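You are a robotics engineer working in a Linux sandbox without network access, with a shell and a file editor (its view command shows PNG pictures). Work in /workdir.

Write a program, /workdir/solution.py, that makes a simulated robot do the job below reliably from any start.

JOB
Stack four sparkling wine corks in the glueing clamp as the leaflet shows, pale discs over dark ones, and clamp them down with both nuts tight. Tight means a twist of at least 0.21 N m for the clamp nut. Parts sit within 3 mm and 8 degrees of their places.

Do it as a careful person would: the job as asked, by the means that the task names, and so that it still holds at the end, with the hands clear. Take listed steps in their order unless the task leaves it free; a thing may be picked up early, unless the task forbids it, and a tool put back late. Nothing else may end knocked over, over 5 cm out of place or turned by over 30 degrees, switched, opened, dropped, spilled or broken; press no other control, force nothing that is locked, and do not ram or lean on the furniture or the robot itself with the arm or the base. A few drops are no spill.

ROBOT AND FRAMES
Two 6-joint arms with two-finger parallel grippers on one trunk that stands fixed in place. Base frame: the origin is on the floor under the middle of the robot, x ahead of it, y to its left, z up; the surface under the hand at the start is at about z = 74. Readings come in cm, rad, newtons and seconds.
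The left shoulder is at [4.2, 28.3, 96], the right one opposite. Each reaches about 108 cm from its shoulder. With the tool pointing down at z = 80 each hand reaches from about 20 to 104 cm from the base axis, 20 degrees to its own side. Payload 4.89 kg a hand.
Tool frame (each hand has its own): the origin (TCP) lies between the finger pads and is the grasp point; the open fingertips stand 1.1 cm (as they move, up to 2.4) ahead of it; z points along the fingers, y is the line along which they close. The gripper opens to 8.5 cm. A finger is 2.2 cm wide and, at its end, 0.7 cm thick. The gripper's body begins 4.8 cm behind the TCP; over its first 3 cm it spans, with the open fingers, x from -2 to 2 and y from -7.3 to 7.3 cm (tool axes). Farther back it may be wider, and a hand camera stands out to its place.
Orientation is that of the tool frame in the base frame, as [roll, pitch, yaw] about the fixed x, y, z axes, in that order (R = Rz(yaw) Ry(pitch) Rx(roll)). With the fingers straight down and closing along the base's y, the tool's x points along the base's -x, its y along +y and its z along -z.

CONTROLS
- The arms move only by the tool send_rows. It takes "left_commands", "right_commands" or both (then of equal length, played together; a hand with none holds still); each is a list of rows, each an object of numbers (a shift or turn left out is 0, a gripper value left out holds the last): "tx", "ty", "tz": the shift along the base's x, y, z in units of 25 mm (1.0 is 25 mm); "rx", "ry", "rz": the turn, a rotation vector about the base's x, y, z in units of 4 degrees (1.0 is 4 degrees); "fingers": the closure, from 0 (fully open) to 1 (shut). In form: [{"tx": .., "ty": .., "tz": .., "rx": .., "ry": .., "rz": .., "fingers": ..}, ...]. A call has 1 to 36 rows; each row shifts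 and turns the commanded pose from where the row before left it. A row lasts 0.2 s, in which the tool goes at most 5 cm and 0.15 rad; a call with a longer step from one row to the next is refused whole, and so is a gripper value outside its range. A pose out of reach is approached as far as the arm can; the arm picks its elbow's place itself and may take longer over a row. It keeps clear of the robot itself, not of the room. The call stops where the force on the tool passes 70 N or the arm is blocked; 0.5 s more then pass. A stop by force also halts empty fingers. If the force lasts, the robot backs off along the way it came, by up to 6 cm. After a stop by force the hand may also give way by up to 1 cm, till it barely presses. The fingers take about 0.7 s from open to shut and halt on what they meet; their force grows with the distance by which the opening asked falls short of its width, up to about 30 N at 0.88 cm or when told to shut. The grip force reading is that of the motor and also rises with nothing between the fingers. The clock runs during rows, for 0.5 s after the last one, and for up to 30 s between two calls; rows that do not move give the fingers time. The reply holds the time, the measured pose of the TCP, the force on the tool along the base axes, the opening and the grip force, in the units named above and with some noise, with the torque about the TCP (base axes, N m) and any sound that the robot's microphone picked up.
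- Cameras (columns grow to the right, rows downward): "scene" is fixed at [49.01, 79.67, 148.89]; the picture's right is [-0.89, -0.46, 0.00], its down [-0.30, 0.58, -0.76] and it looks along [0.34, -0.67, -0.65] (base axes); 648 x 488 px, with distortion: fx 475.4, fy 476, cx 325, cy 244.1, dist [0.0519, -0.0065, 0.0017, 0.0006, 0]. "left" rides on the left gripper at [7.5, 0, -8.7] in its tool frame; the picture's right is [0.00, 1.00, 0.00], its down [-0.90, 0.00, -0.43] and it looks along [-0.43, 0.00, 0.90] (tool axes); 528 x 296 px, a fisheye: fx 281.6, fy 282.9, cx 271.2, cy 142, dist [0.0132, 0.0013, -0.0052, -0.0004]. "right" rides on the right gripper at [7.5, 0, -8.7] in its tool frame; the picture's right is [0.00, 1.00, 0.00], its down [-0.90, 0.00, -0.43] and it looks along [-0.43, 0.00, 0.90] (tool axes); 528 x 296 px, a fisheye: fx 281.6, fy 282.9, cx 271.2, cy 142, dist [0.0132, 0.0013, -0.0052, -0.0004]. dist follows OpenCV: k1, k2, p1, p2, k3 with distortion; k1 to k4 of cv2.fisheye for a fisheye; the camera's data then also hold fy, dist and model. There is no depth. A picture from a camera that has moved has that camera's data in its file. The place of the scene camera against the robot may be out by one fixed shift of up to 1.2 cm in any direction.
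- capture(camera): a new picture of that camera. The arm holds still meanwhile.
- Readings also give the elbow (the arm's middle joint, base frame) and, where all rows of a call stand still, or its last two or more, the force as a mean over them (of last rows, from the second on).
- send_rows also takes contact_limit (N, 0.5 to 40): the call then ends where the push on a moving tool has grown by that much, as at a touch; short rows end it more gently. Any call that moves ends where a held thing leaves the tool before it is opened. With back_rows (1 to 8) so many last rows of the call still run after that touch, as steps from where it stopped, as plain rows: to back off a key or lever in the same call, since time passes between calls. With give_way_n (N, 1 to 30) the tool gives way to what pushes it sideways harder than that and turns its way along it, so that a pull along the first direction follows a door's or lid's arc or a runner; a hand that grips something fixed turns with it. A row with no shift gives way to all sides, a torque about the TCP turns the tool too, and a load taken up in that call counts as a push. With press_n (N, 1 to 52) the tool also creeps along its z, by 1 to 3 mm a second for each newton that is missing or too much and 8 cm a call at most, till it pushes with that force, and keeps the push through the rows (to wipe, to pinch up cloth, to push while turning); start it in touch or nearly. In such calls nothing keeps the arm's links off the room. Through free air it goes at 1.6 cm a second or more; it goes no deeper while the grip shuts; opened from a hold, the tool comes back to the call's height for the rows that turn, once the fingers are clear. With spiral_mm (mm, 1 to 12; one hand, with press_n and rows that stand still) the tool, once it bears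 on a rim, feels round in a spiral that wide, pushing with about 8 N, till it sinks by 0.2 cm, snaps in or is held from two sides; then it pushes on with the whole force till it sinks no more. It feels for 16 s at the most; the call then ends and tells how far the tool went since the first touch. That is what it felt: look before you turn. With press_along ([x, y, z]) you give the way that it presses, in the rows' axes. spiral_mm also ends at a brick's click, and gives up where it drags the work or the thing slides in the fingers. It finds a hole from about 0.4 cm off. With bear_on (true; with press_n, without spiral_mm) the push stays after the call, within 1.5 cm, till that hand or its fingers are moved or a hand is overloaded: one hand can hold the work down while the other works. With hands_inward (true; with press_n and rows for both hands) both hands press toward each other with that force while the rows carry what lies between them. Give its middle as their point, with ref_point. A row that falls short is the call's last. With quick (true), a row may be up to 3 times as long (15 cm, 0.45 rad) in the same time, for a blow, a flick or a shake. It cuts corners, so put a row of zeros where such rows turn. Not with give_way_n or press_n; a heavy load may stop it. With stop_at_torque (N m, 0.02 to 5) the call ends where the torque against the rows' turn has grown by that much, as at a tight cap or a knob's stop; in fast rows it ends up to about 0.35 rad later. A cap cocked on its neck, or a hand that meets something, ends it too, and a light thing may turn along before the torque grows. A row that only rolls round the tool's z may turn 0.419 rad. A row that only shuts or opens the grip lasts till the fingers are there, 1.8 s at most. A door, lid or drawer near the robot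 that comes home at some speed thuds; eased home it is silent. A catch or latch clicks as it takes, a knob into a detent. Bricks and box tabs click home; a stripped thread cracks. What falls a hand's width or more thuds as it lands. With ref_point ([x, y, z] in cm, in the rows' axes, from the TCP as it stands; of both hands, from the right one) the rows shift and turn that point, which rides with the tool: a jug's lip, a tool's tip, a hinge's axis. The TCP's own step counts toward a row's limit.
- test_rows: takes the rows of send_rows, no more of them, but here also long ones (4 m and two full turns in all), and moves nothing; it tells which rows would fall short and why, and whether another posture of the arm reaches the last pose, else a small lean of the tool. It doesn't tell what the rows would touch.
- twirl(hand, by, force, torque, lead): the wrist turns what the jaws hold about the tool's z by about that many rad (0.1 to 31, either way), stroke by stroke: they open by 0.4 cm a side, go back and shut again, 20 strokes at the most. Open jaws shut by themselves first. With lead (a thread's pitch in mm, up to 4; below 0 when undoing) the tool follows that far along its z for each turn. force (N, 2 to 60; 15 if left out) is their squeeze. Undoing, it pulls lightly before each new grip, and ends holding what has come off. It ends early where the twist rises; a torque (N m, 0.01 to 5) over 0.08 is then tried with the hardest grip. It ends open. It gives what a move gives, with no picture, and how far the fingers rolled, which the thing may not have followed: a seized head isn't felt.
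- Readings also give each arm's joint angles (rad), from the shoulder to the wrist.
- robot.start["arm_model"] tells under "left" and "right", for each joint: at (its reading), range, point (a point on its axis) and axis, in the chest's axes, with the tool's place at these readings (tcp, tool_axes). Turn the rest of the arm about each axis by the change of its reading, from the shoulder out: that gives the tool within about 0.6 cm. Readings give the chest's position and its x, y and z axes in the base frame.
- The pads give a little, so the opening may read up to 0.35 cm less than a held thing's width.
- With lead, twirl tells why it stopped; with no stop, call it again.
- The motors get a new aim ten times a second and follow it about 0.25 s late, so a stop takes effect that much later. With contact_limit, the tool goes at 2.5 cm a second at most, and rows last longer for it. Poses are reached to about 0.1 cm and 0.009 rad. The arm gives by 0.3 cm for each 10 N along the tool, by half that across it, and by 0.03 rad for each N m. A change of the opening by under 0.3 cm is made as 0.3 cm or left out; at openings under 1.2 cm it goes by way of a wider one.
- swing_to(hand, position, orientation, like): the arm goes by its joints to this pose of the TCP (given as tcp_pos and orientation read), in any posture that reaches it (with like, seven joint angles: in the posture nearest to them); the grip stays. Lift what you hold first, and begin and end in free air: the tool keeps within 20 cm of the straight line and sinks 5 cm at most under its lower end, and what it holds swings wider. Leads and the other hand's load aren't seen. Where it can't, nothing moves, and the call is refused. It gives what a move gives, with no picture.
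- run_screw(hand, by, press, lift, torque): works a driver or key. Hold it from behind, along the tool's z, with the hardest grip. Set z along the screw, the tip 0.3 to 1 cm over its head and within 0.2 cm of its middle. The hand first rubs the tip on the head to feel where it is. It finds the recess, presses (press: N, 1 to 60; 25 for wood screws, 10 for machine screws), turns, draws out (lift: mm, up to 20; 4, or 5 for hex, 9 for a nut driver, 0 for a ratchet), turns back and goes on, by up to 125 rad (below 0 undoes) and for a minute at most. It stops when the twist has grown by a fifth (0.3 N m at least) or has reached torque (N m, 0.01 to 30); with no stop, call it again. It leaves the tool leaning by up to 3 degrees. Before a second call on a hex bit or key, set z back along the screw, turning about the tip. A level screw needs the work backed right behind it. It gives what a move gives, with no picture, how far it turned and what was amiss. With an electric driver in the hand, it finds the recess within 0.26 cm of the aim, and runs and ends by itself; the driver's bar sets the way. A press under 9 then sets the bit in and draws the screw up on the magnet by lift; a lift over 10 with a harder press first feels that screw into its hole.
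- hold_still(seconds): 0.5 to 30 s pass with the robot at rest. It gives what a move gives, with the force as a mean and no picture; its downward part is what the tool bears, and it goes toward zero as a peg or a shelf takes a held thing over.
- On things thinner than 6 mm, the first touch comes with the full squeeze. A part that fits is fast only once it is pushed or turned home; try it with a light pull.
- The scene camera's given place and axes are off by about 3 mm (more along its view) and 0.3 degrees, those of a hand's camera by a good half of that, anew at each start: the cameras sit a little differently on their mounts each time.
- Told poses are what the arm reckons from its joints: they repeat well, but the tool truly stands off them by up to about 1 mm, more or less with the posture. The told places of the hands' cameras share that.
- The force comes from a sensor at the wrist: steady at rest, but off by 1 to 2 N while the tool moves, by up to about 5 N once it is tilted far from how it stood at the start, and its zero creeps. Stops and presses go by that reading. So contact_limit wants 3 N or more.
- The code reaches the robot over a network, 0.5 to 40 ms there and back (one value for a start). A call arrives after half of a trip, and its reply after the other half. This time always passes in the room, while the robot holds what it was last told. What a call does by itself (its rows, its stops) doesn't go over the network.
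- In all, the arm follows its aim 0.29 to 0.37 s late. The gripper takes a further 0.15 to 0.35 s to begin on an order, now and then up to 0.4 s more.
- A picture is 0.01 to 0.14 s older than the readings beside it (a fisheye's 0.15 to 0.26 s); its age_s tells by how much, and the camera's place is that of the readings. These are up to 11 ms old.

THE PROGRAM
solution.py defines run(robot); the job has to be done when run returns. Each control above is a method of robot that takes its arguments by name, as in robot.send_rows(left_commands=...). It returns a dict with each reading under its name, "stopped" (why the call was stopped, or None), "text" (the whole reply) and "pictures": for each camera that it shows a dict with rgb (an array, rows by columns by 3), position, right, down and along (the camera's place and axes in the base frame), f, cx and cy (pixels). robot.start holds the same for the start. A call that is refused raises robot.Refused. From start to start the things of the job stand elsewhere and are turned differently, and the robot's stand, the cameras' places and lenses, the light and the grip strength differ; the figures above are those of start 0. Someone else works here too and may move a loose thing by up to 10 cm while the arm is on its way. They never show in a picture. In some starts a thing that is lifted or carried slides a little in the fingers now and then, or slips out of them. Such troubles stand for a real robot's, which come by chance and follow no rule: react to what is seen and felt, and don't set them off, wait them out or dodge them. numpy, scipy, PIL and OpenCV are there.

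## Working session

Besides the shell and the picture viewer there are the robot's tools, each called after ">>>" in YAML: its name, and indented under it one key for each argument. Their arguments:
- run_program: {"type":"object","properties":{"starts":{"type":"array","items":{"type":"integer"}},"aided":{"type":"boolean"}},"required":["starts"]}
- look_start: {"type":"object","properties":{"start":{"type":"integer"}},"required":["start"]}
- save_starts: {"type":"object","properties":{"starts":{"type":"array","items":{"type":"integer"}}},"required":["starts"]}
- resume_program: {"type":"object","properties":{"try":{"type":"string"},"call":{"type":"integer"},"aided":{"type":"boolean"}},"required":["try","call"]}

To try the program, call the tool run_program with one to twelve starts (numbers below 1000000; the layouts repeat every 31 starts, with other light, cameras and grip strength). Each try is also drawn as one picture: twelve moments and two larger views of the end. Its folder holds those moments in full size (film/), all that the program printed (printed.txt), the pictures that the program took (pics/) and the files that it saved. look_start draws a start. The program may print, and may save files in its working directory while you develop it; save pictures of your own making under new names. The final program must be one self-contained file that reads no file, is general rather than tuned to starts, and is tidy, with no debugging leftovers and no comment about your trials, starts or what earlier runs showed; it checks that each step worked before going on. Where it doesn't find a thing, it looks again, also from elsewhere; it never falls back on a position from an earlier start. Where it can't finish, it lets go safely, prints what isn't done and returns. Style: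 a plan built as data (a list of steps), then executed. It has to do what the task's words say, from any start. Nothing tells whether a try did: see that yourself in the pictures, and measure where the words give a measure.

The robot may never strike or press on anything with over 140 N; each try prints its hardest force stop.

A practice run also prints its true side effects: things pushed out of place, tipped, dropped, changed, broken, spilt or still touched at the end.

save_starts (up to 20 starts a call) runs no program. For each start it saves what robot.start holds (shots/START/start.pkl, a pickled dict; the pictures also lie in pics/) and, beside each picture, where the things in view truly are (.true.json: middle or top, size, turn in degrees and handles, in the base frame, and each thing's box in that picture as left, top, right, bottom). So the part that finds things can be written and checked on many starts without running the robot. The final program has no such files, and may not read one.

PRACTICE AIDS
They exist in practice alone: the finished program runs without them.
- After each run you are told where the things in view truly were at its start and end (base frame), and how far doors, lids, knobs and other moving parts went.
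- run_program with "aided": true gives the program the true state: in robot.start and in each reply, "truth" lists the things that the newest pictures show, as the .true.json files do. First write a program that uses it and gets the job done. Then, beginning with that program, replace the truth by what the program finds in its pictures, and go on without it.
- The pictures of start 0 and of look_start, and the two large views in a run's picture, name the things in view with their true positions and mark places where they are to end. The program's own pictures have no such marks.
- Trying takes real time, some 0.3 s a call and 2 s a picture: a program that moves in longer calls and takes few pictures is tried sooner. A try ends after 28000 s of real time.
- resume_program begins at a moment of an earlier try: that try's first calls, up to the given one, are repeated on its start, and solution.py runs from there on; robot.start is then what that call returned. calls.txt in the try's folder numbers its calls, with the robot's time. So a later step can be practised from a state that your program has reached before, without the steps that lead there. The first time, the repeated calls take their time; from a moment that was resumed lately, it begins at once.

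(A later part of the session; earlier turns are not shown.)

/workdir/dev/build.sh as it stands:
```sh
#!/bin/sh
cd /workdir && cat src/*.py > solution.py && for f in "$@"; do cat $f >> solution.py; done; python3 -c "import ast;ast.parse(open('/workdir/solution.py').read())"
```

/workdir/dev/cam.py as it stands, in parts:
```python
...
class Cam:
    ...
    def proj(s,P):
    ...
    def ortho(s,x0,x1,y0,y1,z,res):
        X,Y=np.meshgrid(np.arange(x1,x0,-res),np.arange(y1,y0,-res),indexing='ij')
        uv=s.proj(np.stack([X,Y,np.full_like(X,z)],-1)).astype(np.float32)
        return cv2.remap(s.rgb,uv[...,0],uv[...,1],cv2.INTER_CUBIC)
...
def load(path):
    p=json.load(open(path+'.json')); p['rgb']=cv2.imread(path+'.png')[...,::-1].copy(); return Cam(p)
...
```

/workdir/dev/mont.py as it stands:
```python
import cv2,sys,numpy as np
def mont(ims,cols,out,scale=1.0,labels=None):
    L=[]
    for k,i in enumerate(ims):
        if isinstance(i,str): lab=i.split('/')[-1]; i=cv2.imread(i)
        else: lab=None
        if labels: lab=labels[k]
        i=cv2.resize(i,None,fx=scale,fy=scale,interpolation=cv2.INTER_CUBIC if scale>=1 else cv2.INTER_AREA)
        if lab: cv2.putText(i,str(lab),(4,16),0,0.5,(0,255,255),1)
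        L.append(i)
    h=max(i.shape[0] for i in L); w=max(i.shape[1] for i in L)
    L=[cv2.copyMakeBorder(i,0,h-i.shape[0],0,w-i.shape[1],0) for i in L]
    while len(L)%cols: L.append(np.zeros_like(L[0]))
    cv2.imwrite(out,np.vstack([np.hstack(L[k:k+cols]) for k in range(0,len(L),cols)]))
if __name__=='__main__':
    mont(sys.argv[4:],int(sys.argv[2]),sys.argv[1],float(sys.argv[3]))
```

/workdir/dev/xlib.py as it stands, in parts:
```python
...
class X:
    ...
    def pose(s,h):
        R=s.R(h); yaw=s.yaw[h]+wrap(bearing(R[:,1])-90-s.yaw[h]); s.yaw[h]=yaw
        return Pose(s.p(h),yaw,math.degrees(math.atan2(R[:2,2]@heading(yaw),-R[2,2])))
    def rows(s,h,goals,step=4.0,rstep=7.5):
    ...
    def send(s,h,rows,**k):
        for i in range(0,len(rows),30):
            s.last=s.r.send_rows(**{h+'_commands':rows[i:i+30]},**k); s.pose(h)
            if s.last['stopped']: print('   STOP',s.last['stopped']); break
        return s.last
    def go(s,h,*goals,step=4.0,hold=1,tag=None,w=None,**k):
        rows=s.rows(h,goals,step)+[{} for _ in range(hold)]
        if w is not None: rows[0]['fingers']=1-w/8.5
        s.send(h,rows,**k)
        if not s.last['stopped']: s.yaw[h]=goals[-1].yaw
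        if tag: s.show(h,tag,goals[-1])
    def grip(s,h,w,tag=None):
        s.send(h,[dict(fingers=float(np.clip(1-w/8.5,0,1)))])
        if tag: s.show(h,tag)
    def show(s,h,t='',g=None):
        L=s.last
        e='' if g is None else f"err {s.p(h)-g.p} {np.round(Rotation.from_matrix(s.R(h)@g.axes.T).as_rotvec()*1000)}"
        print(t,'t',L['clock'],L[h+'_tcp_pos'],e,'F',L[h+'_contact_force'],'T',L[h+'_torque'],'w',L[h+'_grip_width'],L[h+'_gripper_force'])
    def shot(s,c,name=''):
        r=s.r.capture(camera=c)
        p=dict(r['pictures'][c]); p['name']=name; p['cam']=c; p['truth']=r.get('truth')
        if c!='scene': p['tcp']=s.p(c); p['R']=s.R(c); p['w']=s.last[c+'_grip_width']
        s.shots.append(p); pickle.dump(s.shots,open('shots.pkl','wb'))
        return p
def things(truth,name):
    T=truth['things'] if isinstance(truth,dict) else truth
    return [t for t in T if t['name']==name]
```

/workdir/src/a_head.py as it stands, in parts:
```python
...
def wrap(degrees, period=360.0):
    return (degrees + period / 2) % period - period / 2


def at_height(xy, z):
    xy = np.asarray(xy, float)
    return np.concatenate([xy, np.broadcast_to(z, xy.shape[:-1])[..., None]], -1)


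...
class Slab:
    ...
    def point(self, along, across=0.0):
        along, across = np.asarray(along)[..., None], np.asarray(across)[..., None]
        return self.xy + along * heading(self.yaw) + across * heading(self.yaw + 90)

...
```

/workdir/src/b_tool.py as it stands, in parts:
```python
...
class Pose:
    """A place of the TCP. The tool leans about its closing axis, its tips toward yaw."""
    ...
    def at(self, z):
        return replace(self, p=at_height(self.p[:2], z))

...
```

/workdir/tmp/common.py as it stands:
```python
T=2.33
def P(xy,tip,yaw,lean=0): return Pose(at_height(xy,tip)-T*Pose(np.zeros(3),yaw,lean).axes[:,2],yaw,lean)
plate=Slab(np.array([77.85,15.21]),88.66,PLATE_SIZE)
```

```bash
cd /workdir && grep -E "^(over|at |grip|lifted|hover|set|nut|pad. set|   STOP)" runs/009_start0/printed.txt | cut -c1-150; tail -12 runs/009_start0/calls.txt | tr '\n' ';'; python3 - <<'E'
import pickle,sys,numpy as np
sys.path.insert(0,'dev')
from mont import mont
S=pickle.load(open('runs/009_start0/shots.pkl','rb'))
S=[s for s in S[12:] if s['cam']!='scene']
mont([s['rgb'][...,::-1] for s in S],3,'tmp/a.png',1.0,[s['name'] for s in S])
E
```

```text
pad0 set t 269.0 [77.78, 12.41, 83.9] err [-0.   -0.    0.02] [-3.  0. -4.] F [-0.2, 0.2, -0.3] T [0.08, -0.01, 0.04] w 1.51 29.7
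pad1 set t 282.5 [77.66, 6.87, 83.89] err [0.01 0.06 0.01] [-0. -6.  5.] F [0.5, -0.7, -0.2] T [0.1, 0.06, 0.02] w 1.51 29.7
pad2 set t 302.0 [77.93, 18.06, 83.89] err [0.01 0.05 0.01] [5. 6. 1.] F [-1.5, 2.4, 0.5] T [0.07, 0.1, 0.0] w 1.51 29.7
pad3 set t 316.3 [78.05, 23.66, 83.82] err [ 0.    0.05 -0.06] [ 3. -6. -0.] F [1.0, -0.2, 0.3] T [0.09, 0.15, 0.0] w 1.48 29.8
over bar t 322.0 [67.15, 8.37, 80.38] err [ 0.   -0.01  0.05] [-2.  2.  2.] F [0.1, -0.1, 0.7] T [0.01, 0.0, 0.01] w 4.49 0.1
at bar t 324.0 [67.17, 8.36, 76.54] err [ 0.02 -0.02 -0.04] [-2.  2.  2.] F [0.3, -0.2, 0.4] T [0.02, 0.03, 0.01] w 4.49 0.1
grip t 325.8 [67.18, 8.35, 76.56]  F [0.5, 0.1, 0.1] T [-0.04, 0.02, 0.0] w 2.99 29.7
lifted t 328.1 [67.14, 8.36, 79.33] err [-0.01 -0.02  0.  ] [ 4.  6. -7.] F [-0.1, -0.8, -2.8] T [0.1, -0.02, -0.01] w 2.99 29.8
over t 330.7 [77.83, 15.27, 89.32] err [-0.02  0.06 -0.01] [-1. -2.  5.] F [-0.1, 0.1, -2.5] T [-0.03, -0.03, 0.0] w 2.99 29.6
hover t 332.4 [77.86, 15.28, 87.98] err [0.01 0.07 0.05] [-1. -0.  5.] F [-0.1, -0.4, -2.3] T [0.05, -0.03, 0.02] w 2.99 29.5
set t 335.3 [77.84, 15.16, 85.15] err [-0.01 -0.05 -0.03] [ 0.  0. -4.] F [0.5, -1.2, -1.5] T [0.24, 0.05, 0.01] w 2.99 29.8
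at nut t 342.6 [93.76, 26.42, 76.59] err [-0.04  0.02 -0.04] [-4. -2. -4.] F [-0.2, -0.5, 0.0] T [0.05, -0.04, 0.01] w 4.56 0.1
grip t 344.7 [93.76, 26.42, 76.6]  F [-0.3, -0.6, 0.1] T [0.06, -0.04, 0.01] w 2.99 29.6
at nut t 353.0 [93.79, 26.42, 76.66] err [-0.01  0.02  0.03] [-0.  0. -1.] F [0.0, 0.0, 1.1] T [-0.01, -0.01, 0.01] w 4.52 0.0
grip t 354.8 [93.79, 26.42, 76.67]  F [0.2, -0.1, 1.2] T [-0.02, 0.02, -0.01] w 2.99 29.5
lifted t 356.5 [93.82, 26.34, 80.27] err [ 0.02 -0.06 -0.06] [-0.  0. -2.] F [0.1, -0.1, -0.8] T [-0.01, 0.01, -0.01] w 2.99 30.0
hover t 360.8 [78.21, 27.96, 88.18] err [ 0.06 -0.05 -0.05] [-0.  0. -2.] F [-0.3, -0.4, -0.5] T [0.05, -0.05, 0.0] w 2.99 29.6
   STOP stopped in row 8 (left hand): the force on the tool changed by as much as was asked; the commanded pose now lies on the row's line, as far alo
nut set t 362.9 [78.09, 28.06, 87.1] err [-0.06  0.05  0.77] [-0.  0. -1.] F [0.1, 0.8, 0.5] T [-0.02, -0.06, 0.03] w 2.96 29.9
228 354.8 s send_rows;229 356.5 s send_rows;230 356.5 s capture;231 358.9 s send_rows;232 360.8 s send_rows;233 360.8 s capture;234 362.9 s send_rows;235 362.9 s capture;236 406.1 s twirl;237 406.1 s capture;238 458.1 s twirl;239 458.1 s capture;
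```

View /workdir/tmp/a.png

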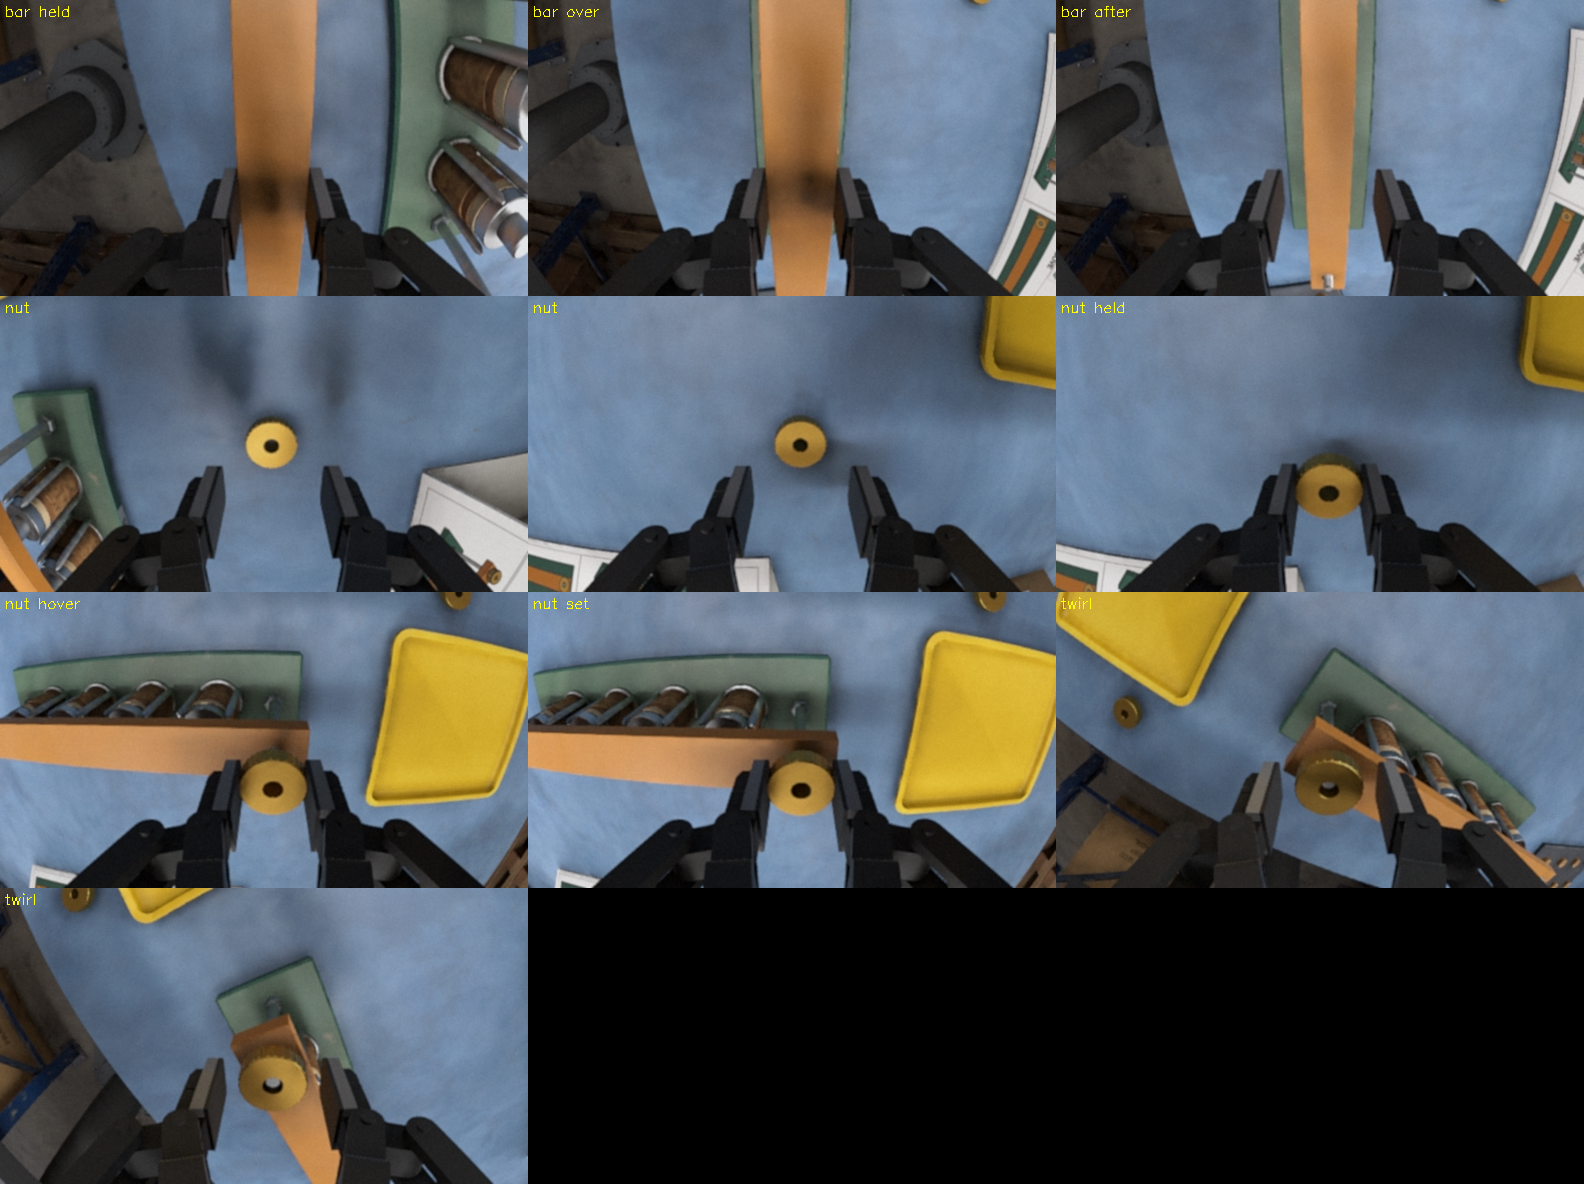

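```bash
cd /workdir && python3 - <<'E'
import pickle,sys,numpy as np,cv2
sys.path.insert(0,'dev')
from cam import *
S=pickle.load(open('runs/009_start0/shots.pkl','rb'))
# nut hole rim -> height, assuming it is on the tool axis offset seen when held
for s in S[-5:]:
    g=s['rgb'].astype(float); lum=g.mean(2); roi=lum[175:215,255:290]
    c=Cam(s)
    def score(z,dx,dy):
        a=np.linspace(0,2*np.pi,48,endpoint=False); u=np.c_[np.cos(a),np.sin(a),0*a]
        P=s['tcp']+s['R']@np.array([dx,dy,z])
        f=lambda r:cv2.remap(lum.astype('f4'),c.proj(P+r*u).astype('f4')[None],None,1)[0]
        return np.sqrt(np.maximum(f(.52)-f(.38),0)).mean()+np.sqrt(np.abs(f(1.42)-f(1.58))).mean()
    best=max((score(z,dx,dy),z,dx,dy) for z in np.arange(.6,1.8,.04) for dx in (-.15,) for dy in np.arange(-.2,.21,.04))
    print(s['name'],np.round(best,2),s['tcp'],'top',round(s['tcp'][2]-best[1],2))
E
cat > tmp/e4.py <<'E'
def tail(x): print('  ',[l for l in x.last['text'].split('\n') if not l.startswith(('left','right','chest','clock'))], [k for k in x.last if not k.startswith(('left_','right_','chest','clock'))])
def run(robot):
    x=X(robot); h='left'
    for k in range(6):
        x.last=robot.twirl(hand=h,by=12.0,lead=1.8,torque=0.3); tail(x); x.show(h,'twirl'); x.shot(h,'twirl')
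        if 'twist' in x.last['text'] and k>0 and x.last['clock']-t<30: break
        t=x.last['clock']
E
sh dev/build.sh dev/xlib.py tmp/common.py tmp/e4.py
```

```text
nut held [13.96  1.52 -0.15  0.  ] [93.82 26.34 80.27] top 78.75
nut hover [14.99  1.44 -0.15  0.  ] [78.21 27.96 88.18] top 86.74
nut set [15.48  1.36 -0.15  0.  ] [78.09 28.06 87.1 ] top 85.74
twirl [ 9.27  1.48 -0.15  0.12] [78.14 28.07 86.83] top 85.35
twirl [10.91  1.44 -0.15  0.08] [78.14 28.   86.56] top 85.12
```

>>> resume_program:
  try: "009_start0"
  call: 238
  aided: true

```text
start 0: the program ran to its end; ended at 562 s after 6 calls; force stops 0; side effects: none; picture: runs/010_start0/film.png
truly, at the start (base frame, cm): clamp base middle [77.8, 15.3, 79.5], turned 89.0 degrees; cork body middle [84.0, 43.1, 76.2], turned -91.0 degrees; dark cork disc middle [75.9, -13.7, 76.1], turned -75.0 degrees; pale cork disc middle [69.8, -15.3, 76.1], turned -75.0 degrees; press pad middle [93.6, -15.2, 75.2], turned 124.0 degrees; cork body middle [84.2, 50.3, 76.2], turned -91.0 degrees; dark cork disc middle [77.4, -19.1, 76.1], turned -75.0 degrees; pale cork disc middle [71.2, -20.7, 76.1], turned -75.0 degrees; press pad middle [78.5, -43.7, 75.2], turned -112.0 degrees; cork body middle [77.2, 43.3, 76.2], turned -91.0 degrees; dark cork disc middle [78.8, -24.5, 76.1], turned -75.0 degrees; pale cork disc middle [72.6, -26.2, 76.1], turned -75.0 degrees; press pad middle [90.5, 8.1, 75.2], turned 135.0 degrees; cork body middle [77.4, 50.5, 76.2], turned -91.0 degrees; dark cork disc middle [80.2, -29.9, 76.1], turned -75.0 degrees; pale cork disc middle [74.0, -31.6, 76.1], turned -75.0 degrees
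truly, at the end (base frame, cm): clamp base middle [77.8, 15.3, 79.5], turned 89.0 degrees; cork body middle [77.6, 6.9, 77.2], turned 179.0 degrees; dark cork disc middle [78.0, 23.7, 79.3], turned -75.0 degrees; pale cork disc middle [78.0, 23.7, 79.9], turned -73.0 degrees; press pad middle [77.8, 18.0, 81.4], turned 126.0 degrees; cork body middle [77.7, 12.4, 77.2], turned 178.0 degrees; dark cork disc middle [77.8, 18.1, 79.3], turned -74.0 degrees; pale cork disc middle [77.8, 18.1, 79.9], turned -73.0 degrees; press pad middle [77.7, 12.4, 81.4], turned -101.0 degrees; cork body middle [77.8, 18.1, 77.2], turned 178.0 degrees; dark cork disc middle [77.7, 12.4, 79.3], turned -74.0 degrees; pale cork disc middle [77.8, 12.5, 79.9], turned -74.0 degrees; press pad middle [78.0, 23.6, 81.4], turned 136.0 degrees; cork body middle [78.0, 23.7, 77.2], turned 179.0 degrees; dark cork disc middle [77.6, 6.9, 79.3], turned -74.0 degrees; pale cork disc middle [77.6, 6.9, 79.9], turned -75.0 degrees
   ['fingers rolled: 12.008', 'strokes: 5'] ['stopped', 'text', 'fingers rolled', 'strokes', 'truth', 'pictures']
twirl t 510.3 [78.17, 28.08, 86.24]  F [0.2, -0.8, -0.1] T [0.1, 0.01, 0.01] w 4.49 0.0
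   ['fingers rolled: 6.021', 'strokes: 4', 'stopped: the twist at the wrist rose to the torque asked for'] ['stopped', 'text', 'fingers rolled', 'strokes', 'truth', 'pictures']
twirl t 548.5 [78.2, 28.05, 86.02]  F [0.1, -0.6, -0.1] T [0.06, 0.01, 0.01] w 4.49 0.1
   ['fingers rolled: 0.105', 'strokes: 2', 'stopped: the twist at the wrist rose to the torque asked for'] ['stopped', 'text', 'fingers rolled', 'strokes', 'truth', 'pictures']
twirl t 561.5 [78.23, 27.99, 86.0]  F [0.0, 0.1, 0.0] T [-0.04, -0.02, 0.0] w 4.44 0.1
```

```bash
cd /workdir
tail -4 runs/010_start0/calls.txt; awk '$2>325 && $2<345' runs/009_start0/calls.txt | tr '\n' ';'
cat > tmp/e5.py <<'E'
def tail(x): print('  ',x.last['stopped'],x.last.get('fingers rolled'),x.last.get('strokes'),[l for l in x.last['text'].split('\n') if not l.startswith(('left','right','chest','clock','fing','stro','stop'))])
def profile(x,h,n,d):
    x.grip(h,0)
    x.send(h,[{}]*3); t0=x.last[h+'_torque'][2]; y0=x.pose(h).yaw; out=[]
    for k in range(n):
        x.send(h,[{'rz':-d/4},{},{}]); out.append((round(y0-x.pose(h).yaw,1),round(x.last[h+'_torque'][2]-t0,2)))
        if abs(out[-1][1])>.36: break
    print(out); x.grip(h,4.5)
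def run(robot):
    x=X(robot); h='left'; print(x.pose(h),x.last['left_joint angles'])
    p=x.pose(h); x.go(h,p.at(92)); x.go(h,Pose(at_height(plate.point(10),92),0),hold=2); x.shot(h,'tight')
    x.go(h,Pose(at_height(plate.point(0)+[3,0],88),0,25),hold=2); x.shot(h,'side')
    nut=np.array([68.5,43.0]); x.go(h,Pose(at_height(nut,92),0),hold=2); s=x.shot(h,'nut'); print(things(s['truth'],'clamp nut'))
    nut=np.array(min(things(s['truth'],'clamp nut'),key=lambda t:t['centre'][2])['centre'][:2])
    x.go(h,P(nut,79,0),hold=2,w=4.5); x.go(h,P(nut,74.3,0),step=1,hold=2,tag='at nut'); x.grip(h,0,'grip')
    st=plate.point(-12.8)
    x.go(h,P(nut,87,0),P(st,87,0),hold=2); x.go(h,P(st+[.1,.1],85.9,0),step=1,hold=4,tag='hover')
    x.go(h,P(st+[.1,.1],84,0),step=.2,contact_limit=5,tag='nut set'); x.shot(h,'set')
    for k in range(4):
        x.last=robot.twirl(hand=h,by=20.0,lead=1.25,torque=0.06); tail(x); x.show(h,'twirl'); x.shot(h,'twirl')
        if x.last['stopped']: break
    p=x.pose(h); x.go(h,replace(p,yaw=p.yaw+wrap(60-p.yaw)) if 0 else p)
    print(x.last['left_joint angles'])
    profile(x,h,14,6)
    x.shot(h,'end')
E
sh dev/build.sh dev/xlib.py tmp/common.py tmp/e5.py
```

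```text
241 548.5 s twirl
242 548.6 s capture
243 561.5 s twirl
244 561.6 s capture
208 325.8 s send_rows;209 328.1 s send_rows;210 328.1 s capture;211 330.7 s send_rows;212 330.8 s capture;213 332.4 s send_rows;214 332.4 s capture;215 335.3 s send_rows;216 336.5 s send_rows;217 337.9 s send_rows;218 337.9 s capture;219 340.6 s send_rows;220 340.6 s capture;221 342.6 s send_rows;222 344.7 s send_rows;
```

>>> resume_program:
  try: "010_start0"
  call: 243
  aided: true

```text
start 0: the program crashed; ended at 570 s after 7 calls; force stops 0; side effects: none; picture: runs/011_start0/film.png
truly, at the start (base frame, cm): clamp base middle [77.8, 15.3, 79.5], turned 89.0 degrees; cork body middle [84.0, 43.1, 76.2], turned -91.0 degrees; dark cork disc middle [75.9, -13.7, 76.1], turned -75.0 degrees; pale cork disc middle [69.8, -15.3, 76.1], turned -75.0 degrees; press pad middle [93.6, -15.2, 75.2], turned 124.0 degrees; cork body middle [84.2, 50.3, 76.2], turned -91.0 degrees; dark cork disc middle [77.4, -19.1, 76.1], turned -75.0 degrees; pale cork disc middle [71.2, -20.7, 76.1], turned -75.0 degrees; press pad middle [78.5, -43.7, 75.2], turned -112.0 degrees; cork body middle [77.2, 43.3, 76.2], turned -91.0 degrees; dark cork disc middle [78.8, -24.5, 76.1], turned -75.0 degrees; pale cork disc middle [72.6, -26.2, 76.1], turned -75.0 degrees; press pad middle [90.5, 8.1, 75.2], turned 135.0 degrees; cork body middle [77.4, 50.5, 76.2], turned -91.0 degrees; dark cork disc middle [80.2, -29.9, 76.1], turned -75.0 degrees; pale cork disc middle [74.0, -31.6, 76.1], turned -75.0 degrees
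truly, at the end (base frame, cm): clamp base middle [77.8, 15.3, 79.5], turned 89.0 degrees; cork body middle [77.6, 6.9, 77.2], turned 179.0 degrees; dark cork disc middle [78.0, 23.7, 79.3], turned -75.0 degrees; pale cork disc middle [78.0, 23.7, 79.9], turned -73.0 degrees; press pad middle [77.8, 18.0, 81.4], turned 126.0 degrees; cork body middle [77.7, 12.4, 77.2], turned 178.0 degrees; dark cork disc middle [77.8, 18.1, 79.3], turned -74.0 degrees; pale cork disc middle [77.8, 18.1, 79.9], turned -73.0 degrees; press pad middle [77.7, 12.4, 81.4], turned -101.0 degrees; cork body middle [77.8, 18.1, 77.2], turned 178.0 degrees; dark cork disc middle [77.7, 12.4, 79.3], turned -74.0 degrees; pale cork disc middle [77.8, 12.5, 79.9], turned -74.0 degrees; press pad middle [78.0, 23.6, 81.4], turned 136.0 degrees; cork body middle [78.0, 23.7, 77.2], turned 179.0 degrees; dark cork disc middle [77.6, 6.9, 79.3], turned -74.0 degrees; pale cork disc middle [77.6, 6.9, 79.9], turned -75.0 degrees
Pose(p=array([78.22, 27.98, 85.99]), yaw=-41.27230570056108, lean=-1.2606764678853228) [0.01, 0.717, 0.0, 1.319, 2.011, 1.576, -0.71]
[]
Traceback (most recent call last):
  File "solution.py", line 295, in run
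    nut=np.array(min(things(s['truth'],'clamp nut'),key=lambda t:t['centre'][2])['centre'][:2])
                 ~~~^^^^^^^^^^^^^^^^^^^^^^^^^^^^^^^^^^^^^^^^^^^^^^^^^^^^^^^^^^^^
ValueError: min() iterable argument is empty
```

```bash
cd /workdir && python3 - <<'E'
import pickle,sys,numpy as np,cv2
sys.path.insert(0,'dev')
from cam import *
from mont import mont
S=pickle.load(open('runs/011_start0/shots.pkl','rb'))
mont([s['rgb'][...,::-1] for s in S],2,'tmp/a.png',1.4,[s['name'] for s in S])
for r in ('007_start0','008_start0','009_start0'):
    print({tuple(t['centre']) for s in pickle.load(open(f'runs/{r}/shots.pkl','rb')) for t in s['truth'] if 'nut' in t['name']})
c=Cam(S[-1]); o=c.ortho(62,74,36,52,75.4,.02).astype(float); m=((o[...,0]-o[...,2])>80).astype('u1')
n,l,st,ce=cv2.connectedComponentsWithStats(m)
for k in range(1,n): print(st[k],74-ce[k][1]*.02,52-ce[k][0]*.02)
E
```

```text
{(93.8, 26.4, 74.7), (67.9, 43.6, 74.7)}
set()
{(93.8, 26.4, 74.7), (67.9, 43.6, 74.7)}
[    0     0   714   120 80742] 72.87232369770379 44.84953976864581
[  348   237   140   143 13871] 67.86011102299761 43.628876072381225
```

View /workdir/tmp/a.png

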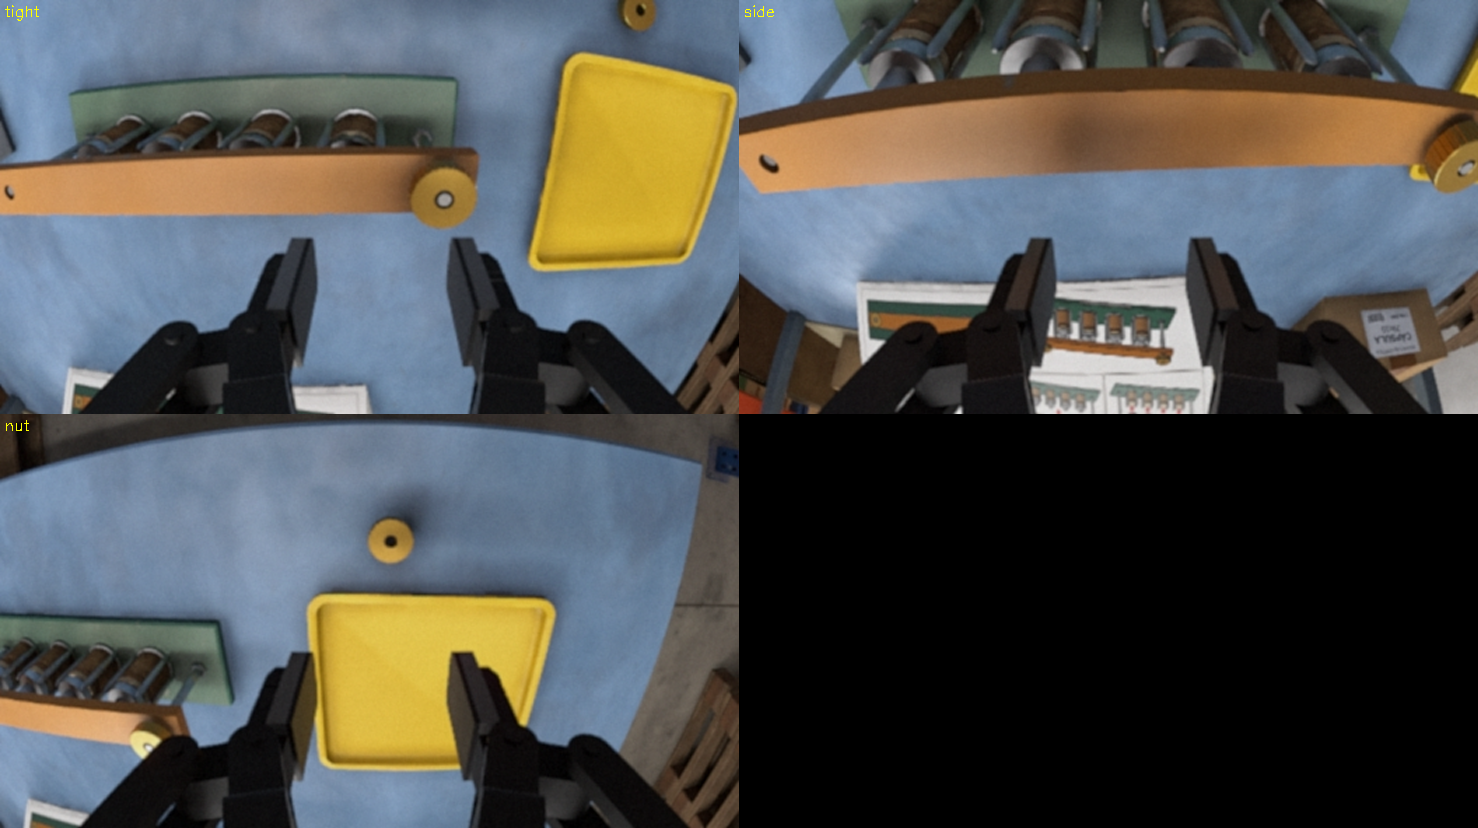

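```bash
cd /workdir
cat > tmp/e5.py <<'E'
def tail(x): print('  ',x.last['stopped'],x.last.get('fingers rolled'),x.last.get('strokes'),[l for l in x.last['text'].split('\n') if not l.startswith(('left','right','chest','clock','fing','stro','stop'))])
def profile(x,h,st,n,d,lim):
    p=x.pose(h); x.go(h,p.at(89.5),Pose(at_height(st,89.5),100)); x.go(h,Pose(at_height(st,86.45),100),step=1,hold=2)
    x.grip(h,0)
    x.send(h,[{}]*3); t0=x.last[h+'_torque'][2]; y0=x.pose(h).yaw; out=[]
    for k in range(n):
        x.send(h,[{'rz':-d/4,'tz':-d/360*.125/2.5},{},{}]); out.append((round(y0-x.pose(h).yaw),round(x.last[h+'_torque'][2]-t0,2)))
        if abs(out[-1][1])>lim: break
    print(out); x.show(h); x.grip(h,4.5)
def run(robot):
    x=X(robot); h='left'
    p=x.pose(h); x.go(h,p.at(92))
    nut=np.array([67.88,43.6])
    x.go(h,P(nut,88,0),P(nut,79,0),hold=2,w=4.5); x.go(h,P(nut,74.3,0),step=1,hold=2,tag='at nut'); x.grip(h,0,'grip')
    st=plate.point(-12.8)
    x.go(h,P(nut,87,0),P(st,87,0),hold=2); x.go(h,P(st+[.1,.1],85.9,0),step=1,hold=4,tag='hover')
    x.go(h,P(st+[.1,.1],84,0),step=.2,contact_limit=5,tag='nut set'); x.shot(h,'set')
    x.last=robot.twirl(hand=h,by=27.0,lead=1.25,torque=0.06); tail(x); x.show(h,'twirl'); x.shot(h,'twirl')
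    for s in(12.8,-12.8,12.8,-12.8):
        profile(x,h,plate.point(s),12,18,.33); x.shot(h,'end')
    x.go(h,x.pose(h).at(92)); x.go(h,Pose(at_height(plate.point(0)+[3,0],90),0,25),hold=2); x.shot(h,'side')
E
sh dev/build.sh dev/xlib.py tmp/common.py tmp/e5.py
```

```text
(no output)
```

>>> resume_program:
  try: "009_start0"
  call: 238
  aided: true

```text
start 0: the program ran to its end; ended at 654 s after 89 calls; force stops 0; side effects: none; picture: runs/012_start0/film.png
truly, at the start (base frame, cm): clamp base middle [77.8, 15.3, 79.5], turned 89.0 degrees; cork body middle [84.0, 43.1, 76.2], turned -91.0 degrees; dark cork disc middle [75.9, -13.7, 76.1], turned -75.0 degrees; pale cork disc middle [69.8, -15.3, 76.1], turned -75.0 degrees; press pad middle [93.6, -15.2, 75.2], turned 124.0 degrees; cork body middle [84.2, 50.3, 76.2], turned -91.0 degrees; dark cork disc middle [77.4, -19.1, 76.1], turned -75.0 degrees; pale cork disc middle [71.2, -20.7, 76.1], turned -75.0 degrees; press pad middle [78.5, -43.7, 75.2], turned -112.0 degrees; cork body middle [77.2, 43.3, 76.2], turned -91.0 degrees; dark cork disc middle [78.8, -24.5, 76.1], turned -75.0 degrees; pale cork disc middle [72.6, -26.2, 76.1], turned -75.0 degrees; press pad middle [90.5, 8.1, 75.2], turned 135.0 degrees; cork body middle [77.4, 50.5, 76.2], turned -91.0 degrees; dark cork disc middle [80.2, -29.9, 76.1], turned -75.0 degrees; pale cork disc middle [74.0, -31.6, 76.1], turned -75.0 degrees
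truly, at the end (base frame, cm): clamp base middle [77.8, 15.3, 79.5], turned 89.0 degrees; cork body middle [77.6, 6.9, 77.2], turned 179.0 degrees; dark cork disc middle [78.0, 23.7, 79.3], turned -75.0 degrees; pale cork disc middle [78.0, 23.7, 79.9], turned -74.0 degrees; press pad middle [77.9, 18.0, 81.4], turned 125.0 degrees; cork body middle [77.7, 12.4, 77.2], turned 178.0 degrees; dark cork disc middle [77.8, 18.1, 79.3], turned -75.0 degrees; pale cork disc middle [77.8, 18.1, 79.9], turned -75.0 degrees; press pad middle [77.7, 12.4, 81.4], turned -101.0 degrees; cork body middle [77.8, 18.1, 77.2], turned 177.0 degrees; dark cork disc middle [77.7, 12.4, 79.3], turned -74.0 degrees; pale cork disc middle [77.8, 12.5, 79.9], turned -74.0 degrees; press pad middle [78.0, 23.6, 81.4], turned 135.0 degrees; cork body middle [78.0, 23.7, 77.2], turned 179.0 degrees; dark cork disc middle [77.6, 6.9, 79.3], turned -74.0 degrees; pale cork disc middle [77.6, 6.9, 79.9], turned -75.0 degrees
at nut t 466.2 [67.83, 43.63, 76.55] err [-0.05  0.03 -0.08] [2. 7. 6.] F [0.4, -0.5, 0.5] T [0.05, 0.05, 0.0] w 4.49 0.1
grip t 468.0 [67.83, 43.62, 76.55]  F [0.4, -0.7, 0.3] T [0.04, 0.05, 0.0] w 2.96 29.4
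hover t 473.9 [77.67, 2.54, 88.25] err [0.02 0.03 0.02] [ 4. -2. -4.] F [-0.1, -0.4, -0.6] T [0.04, -0.03, 0.0] w 2.96 30.3
   STOP stopped in row 7 (left hand): the force on the tool changed by as much as was asked; the commanded pose now lies on the row's line, as far along as the tool got
nut set t 475.7 [77.62, 2.57, 87.56] err [-0.03  0.06  1.23] [-9.  2.  6.] F [-0.3, -0.5, 0.6] T [0.04, -0.02, 0.01] w 2.96 29.7
   None 15.533 6 []
twirl t 534.7 [77.47, 2.48, 87.23]  F [-0.2, -0.4, 0.6] T [0.04, -0.04, -0.01] w 4.49 0.1
[(18, 0.01), (36, 0.01), (54, 0.04), (72, 0.03), (90, 0.05), (108, 0.03), (126, 0.03), (144, 0.05), (162, 0.04), (180, 0.05), (198, 0.05), (216, 0.07)]
 t 563.2 [78.13, 28.08, 86.38]  F [-0.2, 0.0, 3.3] T [0.03, -0.05, 0.05] w 2.96 29.0
[(18, 0.04), (36, 0.04), (54, 0.03), (72, 0.04), (90, 0.04), (108, 0.04), (126, 0.04), (144, 0.03), (162, 0.04), (180, 0.03), (198, 0.01), (216, 0.04)]
 t 591.2 [77.5, 2.51, 86.4]  F [-4.3, 1.8, 2.2] T [0.05, -0.05, 0.03] w 2.92 29.3
[(18, 0.01), (36, 0.03), (54, 0.03), (72, 0.02), (90, 0.02), (108, 0.03), (126, 0.03), (144, 0.02), (162, 0.02), (180, 0.03), (198, 0.02), (216, 0.02)]
 t 619.3 [78.15, 28.09, 86.37]  F [-1.9, 2.4, 0.3] T [0.04, -0.08, 0.03] w 2.99 30.3
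[(18, 0.0), (36, 0.0), (54, -0.01), (72, 0.03), (90, 0.03), (108, 0.02), (126, 0.03), (144, 0.02), (162, 0.02), (180, 0.03), (198, 0.03), (216, 0.02)]
 t 647.8 [77.51, 2.48, 86.37]  F [-3.4, 2.3, 0.9] T [0.01, -0.14, 0.03] w 2.96 29.4
```

```bash
cd /workdir && python3 - <<'E'
import pickle,sys,numpy as np,cv2
sys.path.insert(0,'dev')
from mont import mont
S=pickle.load(open('runs/012_start0/shots.pkl','rb'))
mont([s['rgb'][...,::-1] for s in S],3,'tmp/a.png',1.0,[s['name'] for s in S])
E
head -14 runs/012_start0/calls.txt | tr '\n' ';' ; awk '$2>470 && $2<540' runs/012_start0/calls.txt | tr '\n' ';'; tail -2 runs/012_start0/calls.txt
```

```text
1 4.5 s send_rows;2 4.5 s capture;3 5.9 s send_rows;4 7.3 s send_rows;5 8.6 s send_rows;6 8.6 s capture;7 13.2 s send_rows;8 13.2 s capture;9 15.2 s send_rows;10 16.4 s send_rows;11 17.7 s send_rows;12 17.7 s capture;13 22.3 s send_rows;14 22.3 s capture;243 472.0 s send_rows;244 473.9 s send_rows;245 475.7 s send_rows;246 475.8 s capture;247 534.7 s twirl;248 534.7 s capture;326 654.5 s send_rows
327 654.5 s capture
```

View /workdir/tmp/a.png

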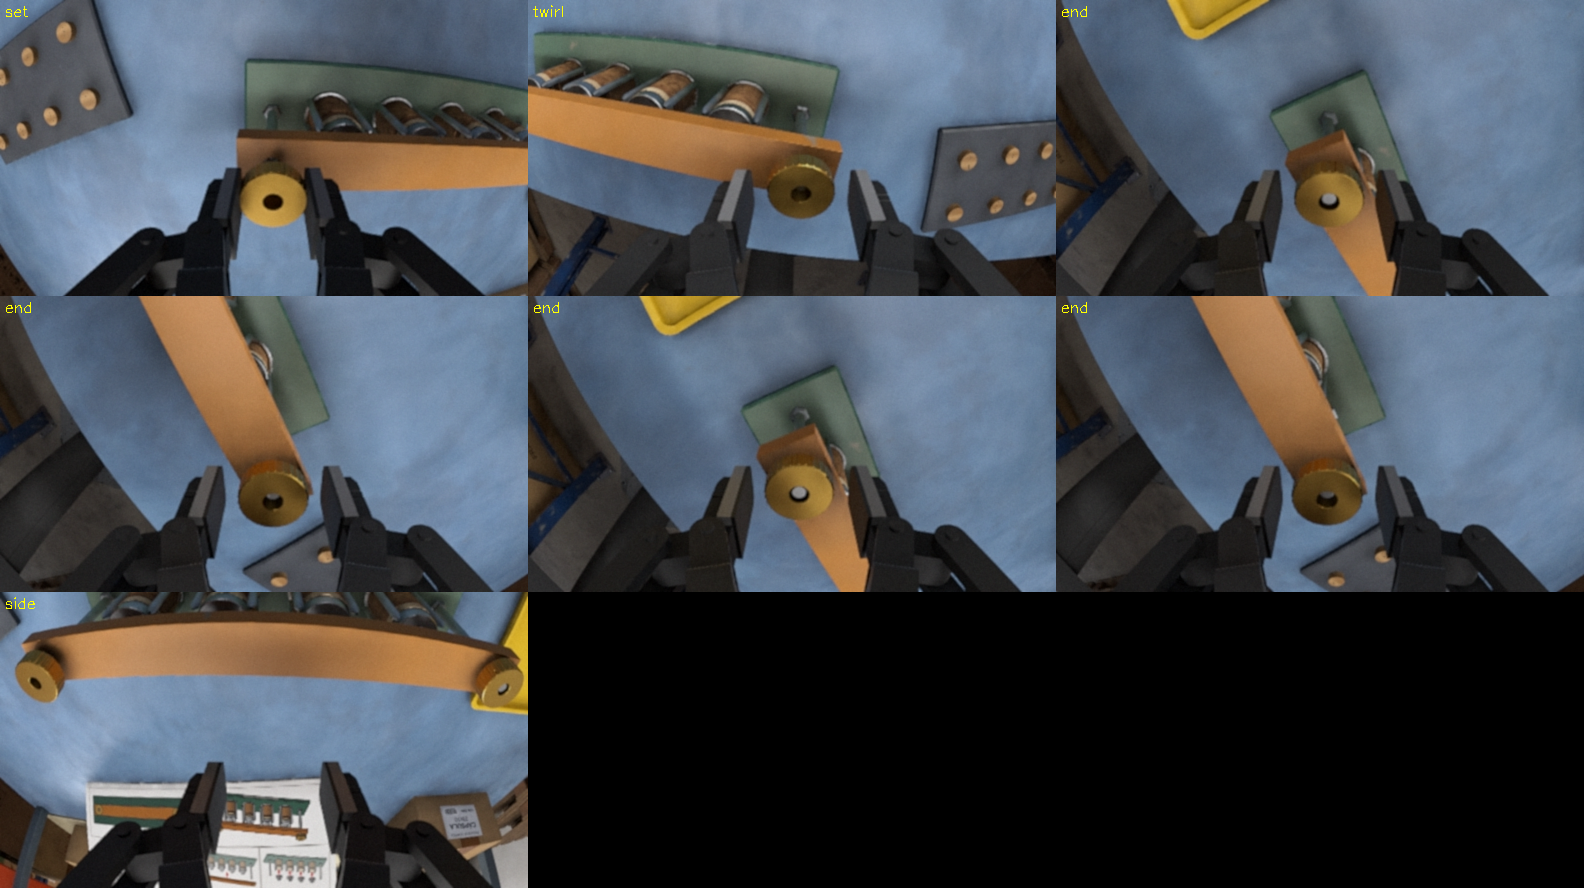

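```bash
cd /workdir
cat > tmp/e6.py <<'E'
def tail(x): print('  ',x.last['stopped'],x.last.get('fingers rolled'),x.last.get('strokes'),[l for l in x.last['text'].split('\n') if not l.startswith(('left','right','chest','clock','fing','stro','stop'))])
def profile(x,h,st,n,d,lim):
    p=x.pose(h); x.go(h,p.at(89.5),Pose(at_height(st,89.5),100),w=4.5); x.go(h,Pose(at_height(st,86.45),100),step=1,hold=2)
    x.grip(h,0)
    x.send(h,[{}]*3); t0=x.last[h+'_torque'][2]; y0=x.pose(h).yaw; out=[]
    for k in range(n):
        x.send(h,[{'rz':-d/4,'tz':-d/360*.125/2.5},{},{}]); out.append((round(y0-x.pose(h).yaw),round(x.last[h+'_torque'][2]-t0,2)))
        if abs(out[-1][1])>lim: break
    print(out); x.grip(h,4.5)
def touch(x,h,xy,z):
    p=x.pose(h); x.go(h,p.at(89.5),Pose(at_height(xy,89.5),0),w=0); x.go(h,Pose(at_height(xy,z+2.4+.6),0),hold=2)
    x.last=x.r.send_rows(**{h+'_commands':x.rows(h,[Pose(at_height(xy,z+2.4-.6),0)],.08)},contact_limit=3)
    return round(x.p(h)[2]-2.37,2)
def heights(x,h): print('H',[touch(x,h,plate.point(s),z) for s,z in((12.8,85.2),(9,83.8),(-9,83.8),(-12.8,85.2))])
def run(robot):
    x=X(robot); h='left'
    x.go(h,Pose(at_height(plate.point(0),90),0,0))
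    heights(x,h)
    for s in(-12.8,-12.8,-12.8):
        profile(x,h,plate.point(s),12,18,.33)
    heights(x,h)
    for s in(12.8,-12.8,12.8):
        profile(x,h,plate.point(s),12,18,.33)
    heights(x,h)
    x.go(h,x.pose(h).at(92)); x.go(h,Pose(at_height(plate.point(0)+[3,0],90),0,25),hold=2); x.shot(h,'side')
E
sh dev/build.sh dev/xlib.py tmp/common.py tmp/e6.py
```

```text
(no output)
```

>>> resume_program:
  try: "012_start0"
  call: 326
  aided: true

```text
start 0: the program ran to its end; ended at 893 s after 146 calls; force stops 0; side effects: none; picture: runs/013_start0/film.png
truly, at the start (base frame, cm): clamp base middle [77.8, 15.3, 79.5], turned 89.0 degrees; cork body middle [84.0, 43.1, 76.2], turned -91.0 degrees; dark cork disc middle [75.9, -13.7, 76.1], turned -75.0 degrees; pale cork disc middle [69.8, -15.3, 76.1], turned -75.0 degrees; press pad middle [93.6, -15.2, 75.2], turned 124.0 degrees; cork body middle [84.2, 50.3, 76.2], turned -91.0 degrees; dark cork disc middle [77.4, -19.1, 76.1], turned -75.0 degrees; pale cork disc middle [71.2, -20.7, 76.1], turned -75.0 degrees; press pad middle [78.5, -43.7, 75.2], turned -112.0 degrees; cork body middle [77.2, 43.3, 76.2], turned -91.0 degrees; dark cork disc middle [78.8, -24.5, 76.1], turned -75.0 degrees; pale cork disc middle [72.6, -26.2, 76.1], turned -75.0 degrees; press pad middle [90.5, 8.1, 75.2], turned 135.0 degrees; cork body middle [77.4, 50.5, 76.2], turned -91.0 degrees; dark cork disc middle [80.2, -29.9, 76.1], turned -75.0 degrees; pale cork disc middle [74.0, -31.6, 76.1], turned -75.0 degrees
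truly, at the end (base frame, cm): clamp base middle [77.8, 15.3, 79.5], turned 89.0 degrees; cork body middle [77.6, 6.9, 77.2], turned 179.0 degrees; dark cork disc middle [78.0, 23.7, 79.3], turned -75.0 degrees; pale cork disc middle [78.0, 23.7, 79.8], turned -74.0 degrees; press pad middle [77.8, 18.0, 81.4], turned 126.0 degrees; cork body middle [77.7, 12.4, 77.2], turned 178.0 degrees; dark cork disc middle [77.8, 18.1, 79.3], turned -74.0 degrees; pale cork disc middle [77.8, 18.1, 79.9], turned -74.0 degrees; press pad middle [77.8, 12.4, 81.4], turned -101.0 degrees; cork body middle [77.8, 18.1, 77.2], turned 178.0 degrees; dark cork disc middle [77.8, 12.4, 79.3], turned -74.0 degrees; pale cork disc middle [77.8, 12.5, 79.9], turned -74.0 degrees; press pad middle [78.0, 23.6, 81.3], turned 135.0 degrees; cork body middle [78.0, 23.7, 77.2], turned 179.0 degrees; dark cork disc middle [77.6, 6.9, 79.3], turned -74.0 degrees; pale cork disc middle [77.7, 6.9, 79.9], turned -75.0 degrees
H [np.float64(85.21), np.float64(83.8), np.float64(83.77), np.float64(85.6)]
[(18, -0.01), (36, 0.0), (54, 0.04), (72, 0.02), (90, 0.03), (108, 0.02), (125, 0.03), (144, 0.02), (162, 0.01), (180, -0.02), (198, -0.02), (216, -0.03)]
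[(18, 0.0), (36, 0.01), (54, 0.05), (72, 0.05), (90, 0.04), (108, 0.04), (126, 0.03), (144, 0.05), (162, 0.04), (180, 0.05), (198, 0.04), (216, 0.03)]
[(18, 0.0), (36, 0.01), (54, 0.02), (72, 0.01), (90, 0.01), (108, 0.01), (126, 0.0), (144, 0.0), (162, 0.01), (180, 0.02), (198, 0.0), (216, 0.01)]
H [np.float64(85.23), np.float64(83.78), np.float64(83.77), np.float64(85.37)]
[(18, -0.04), (36, -0.03), (54, 0.02), (72, 0.03), (90, 0.02), (108, 0.02), (126, 0.02), (144, 0.02), (162, 0.02), (179, 0.01), (198, 0.02), (216, 0.03)]
[(18, 0.02), (36, 0.02), (54, 0.02), (72, 0.02), (91, 0.01), (108, 0.01), (127, 0.03), (144, 0.02), (162, 0.04), (180, 0.04), (198, 0.06), (216, 0.05)]
[(18, -0.05), (36, 0.15), (54, 0.19), (72, 0.18), (90, -0.03), (108, 0.17), (126, 0.16), (144, 0.09), (162, 0.23), (180, 0.03), (198, 0.16), (216, -0.06)]
H [np.float64(85.12), np.float64(83.77), np.float64(83.82), np.float64(85.28)]
```

```bash
cd /workdir
tail -3 runs/013_start0/calls.txt
cat > tmp/e7.py <<'E'
def tail(x,t): print(t,x.last['stopped'],x.last.get('fingers rolled'),x.last.get('strokes'),[l for l in x.last['text'].split('\n') if not l.startswith(('left','right','chest','clock','fing','stro','stop'))],x.last['clock'],x.last['left_tcp_pos'])
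def over(x,h,st,yaw=0):
    p=x.pose(h); x.go(h,p.at(89.5),Pose(at_height(st,89.5),yaw),w=4.5); x.go(h,Pose(at_height(st,86.3),yaw),step=1,hold=2)
def touch(x,h,xy,z):
    p=x.pose(h); x.go(h,p.at(89.5),Pose(at_height(xy,89.5),0),w=0); x.go(h,Pose(at_height(xy,z+2.4+.6),0),hold=2)
    x.last=x.r.send_rows(**{h+'_commands':x.rows(h,[Pose(at_height(xy,z+2.4-.6),0)],.08)},contact_limit=3)
    return round(float(x.p(h)[2]-2.37),2)
def heights(x,h): print('H',[touch(x,h,plate.point(s),z) for s,z in((12.8,85.2),(-12.8,85.2))])
def run(robot):
    x=X(robot); h='left'
    x.go(h,Pose(at_height(plate.point(0),90),0,0))
    for tq in(0.25,0.3,0.4,0.55,0.8):
        for s in(-12.8,12.8):
            over(x,h,plate.point(s))
            x.last=robot.twirl(hand=h,by=4.0,lead=1.25,torque=tq); tail(x,f'{tq} {s}')
        heights(x,h)
    x.go(h,x.pose(h).at(92)); x.go(h,Pose(at_height(plate.point(0)+[3,0],90),0,25),hold=2); x.shot(h,'side')
E
sh dev/build.sh dev/xlib.py tmp/common.py tmp/e7.py
```

```text
470 890.8 s send_rows
471 892.6 s send_rows
472 892.6 s capture
```

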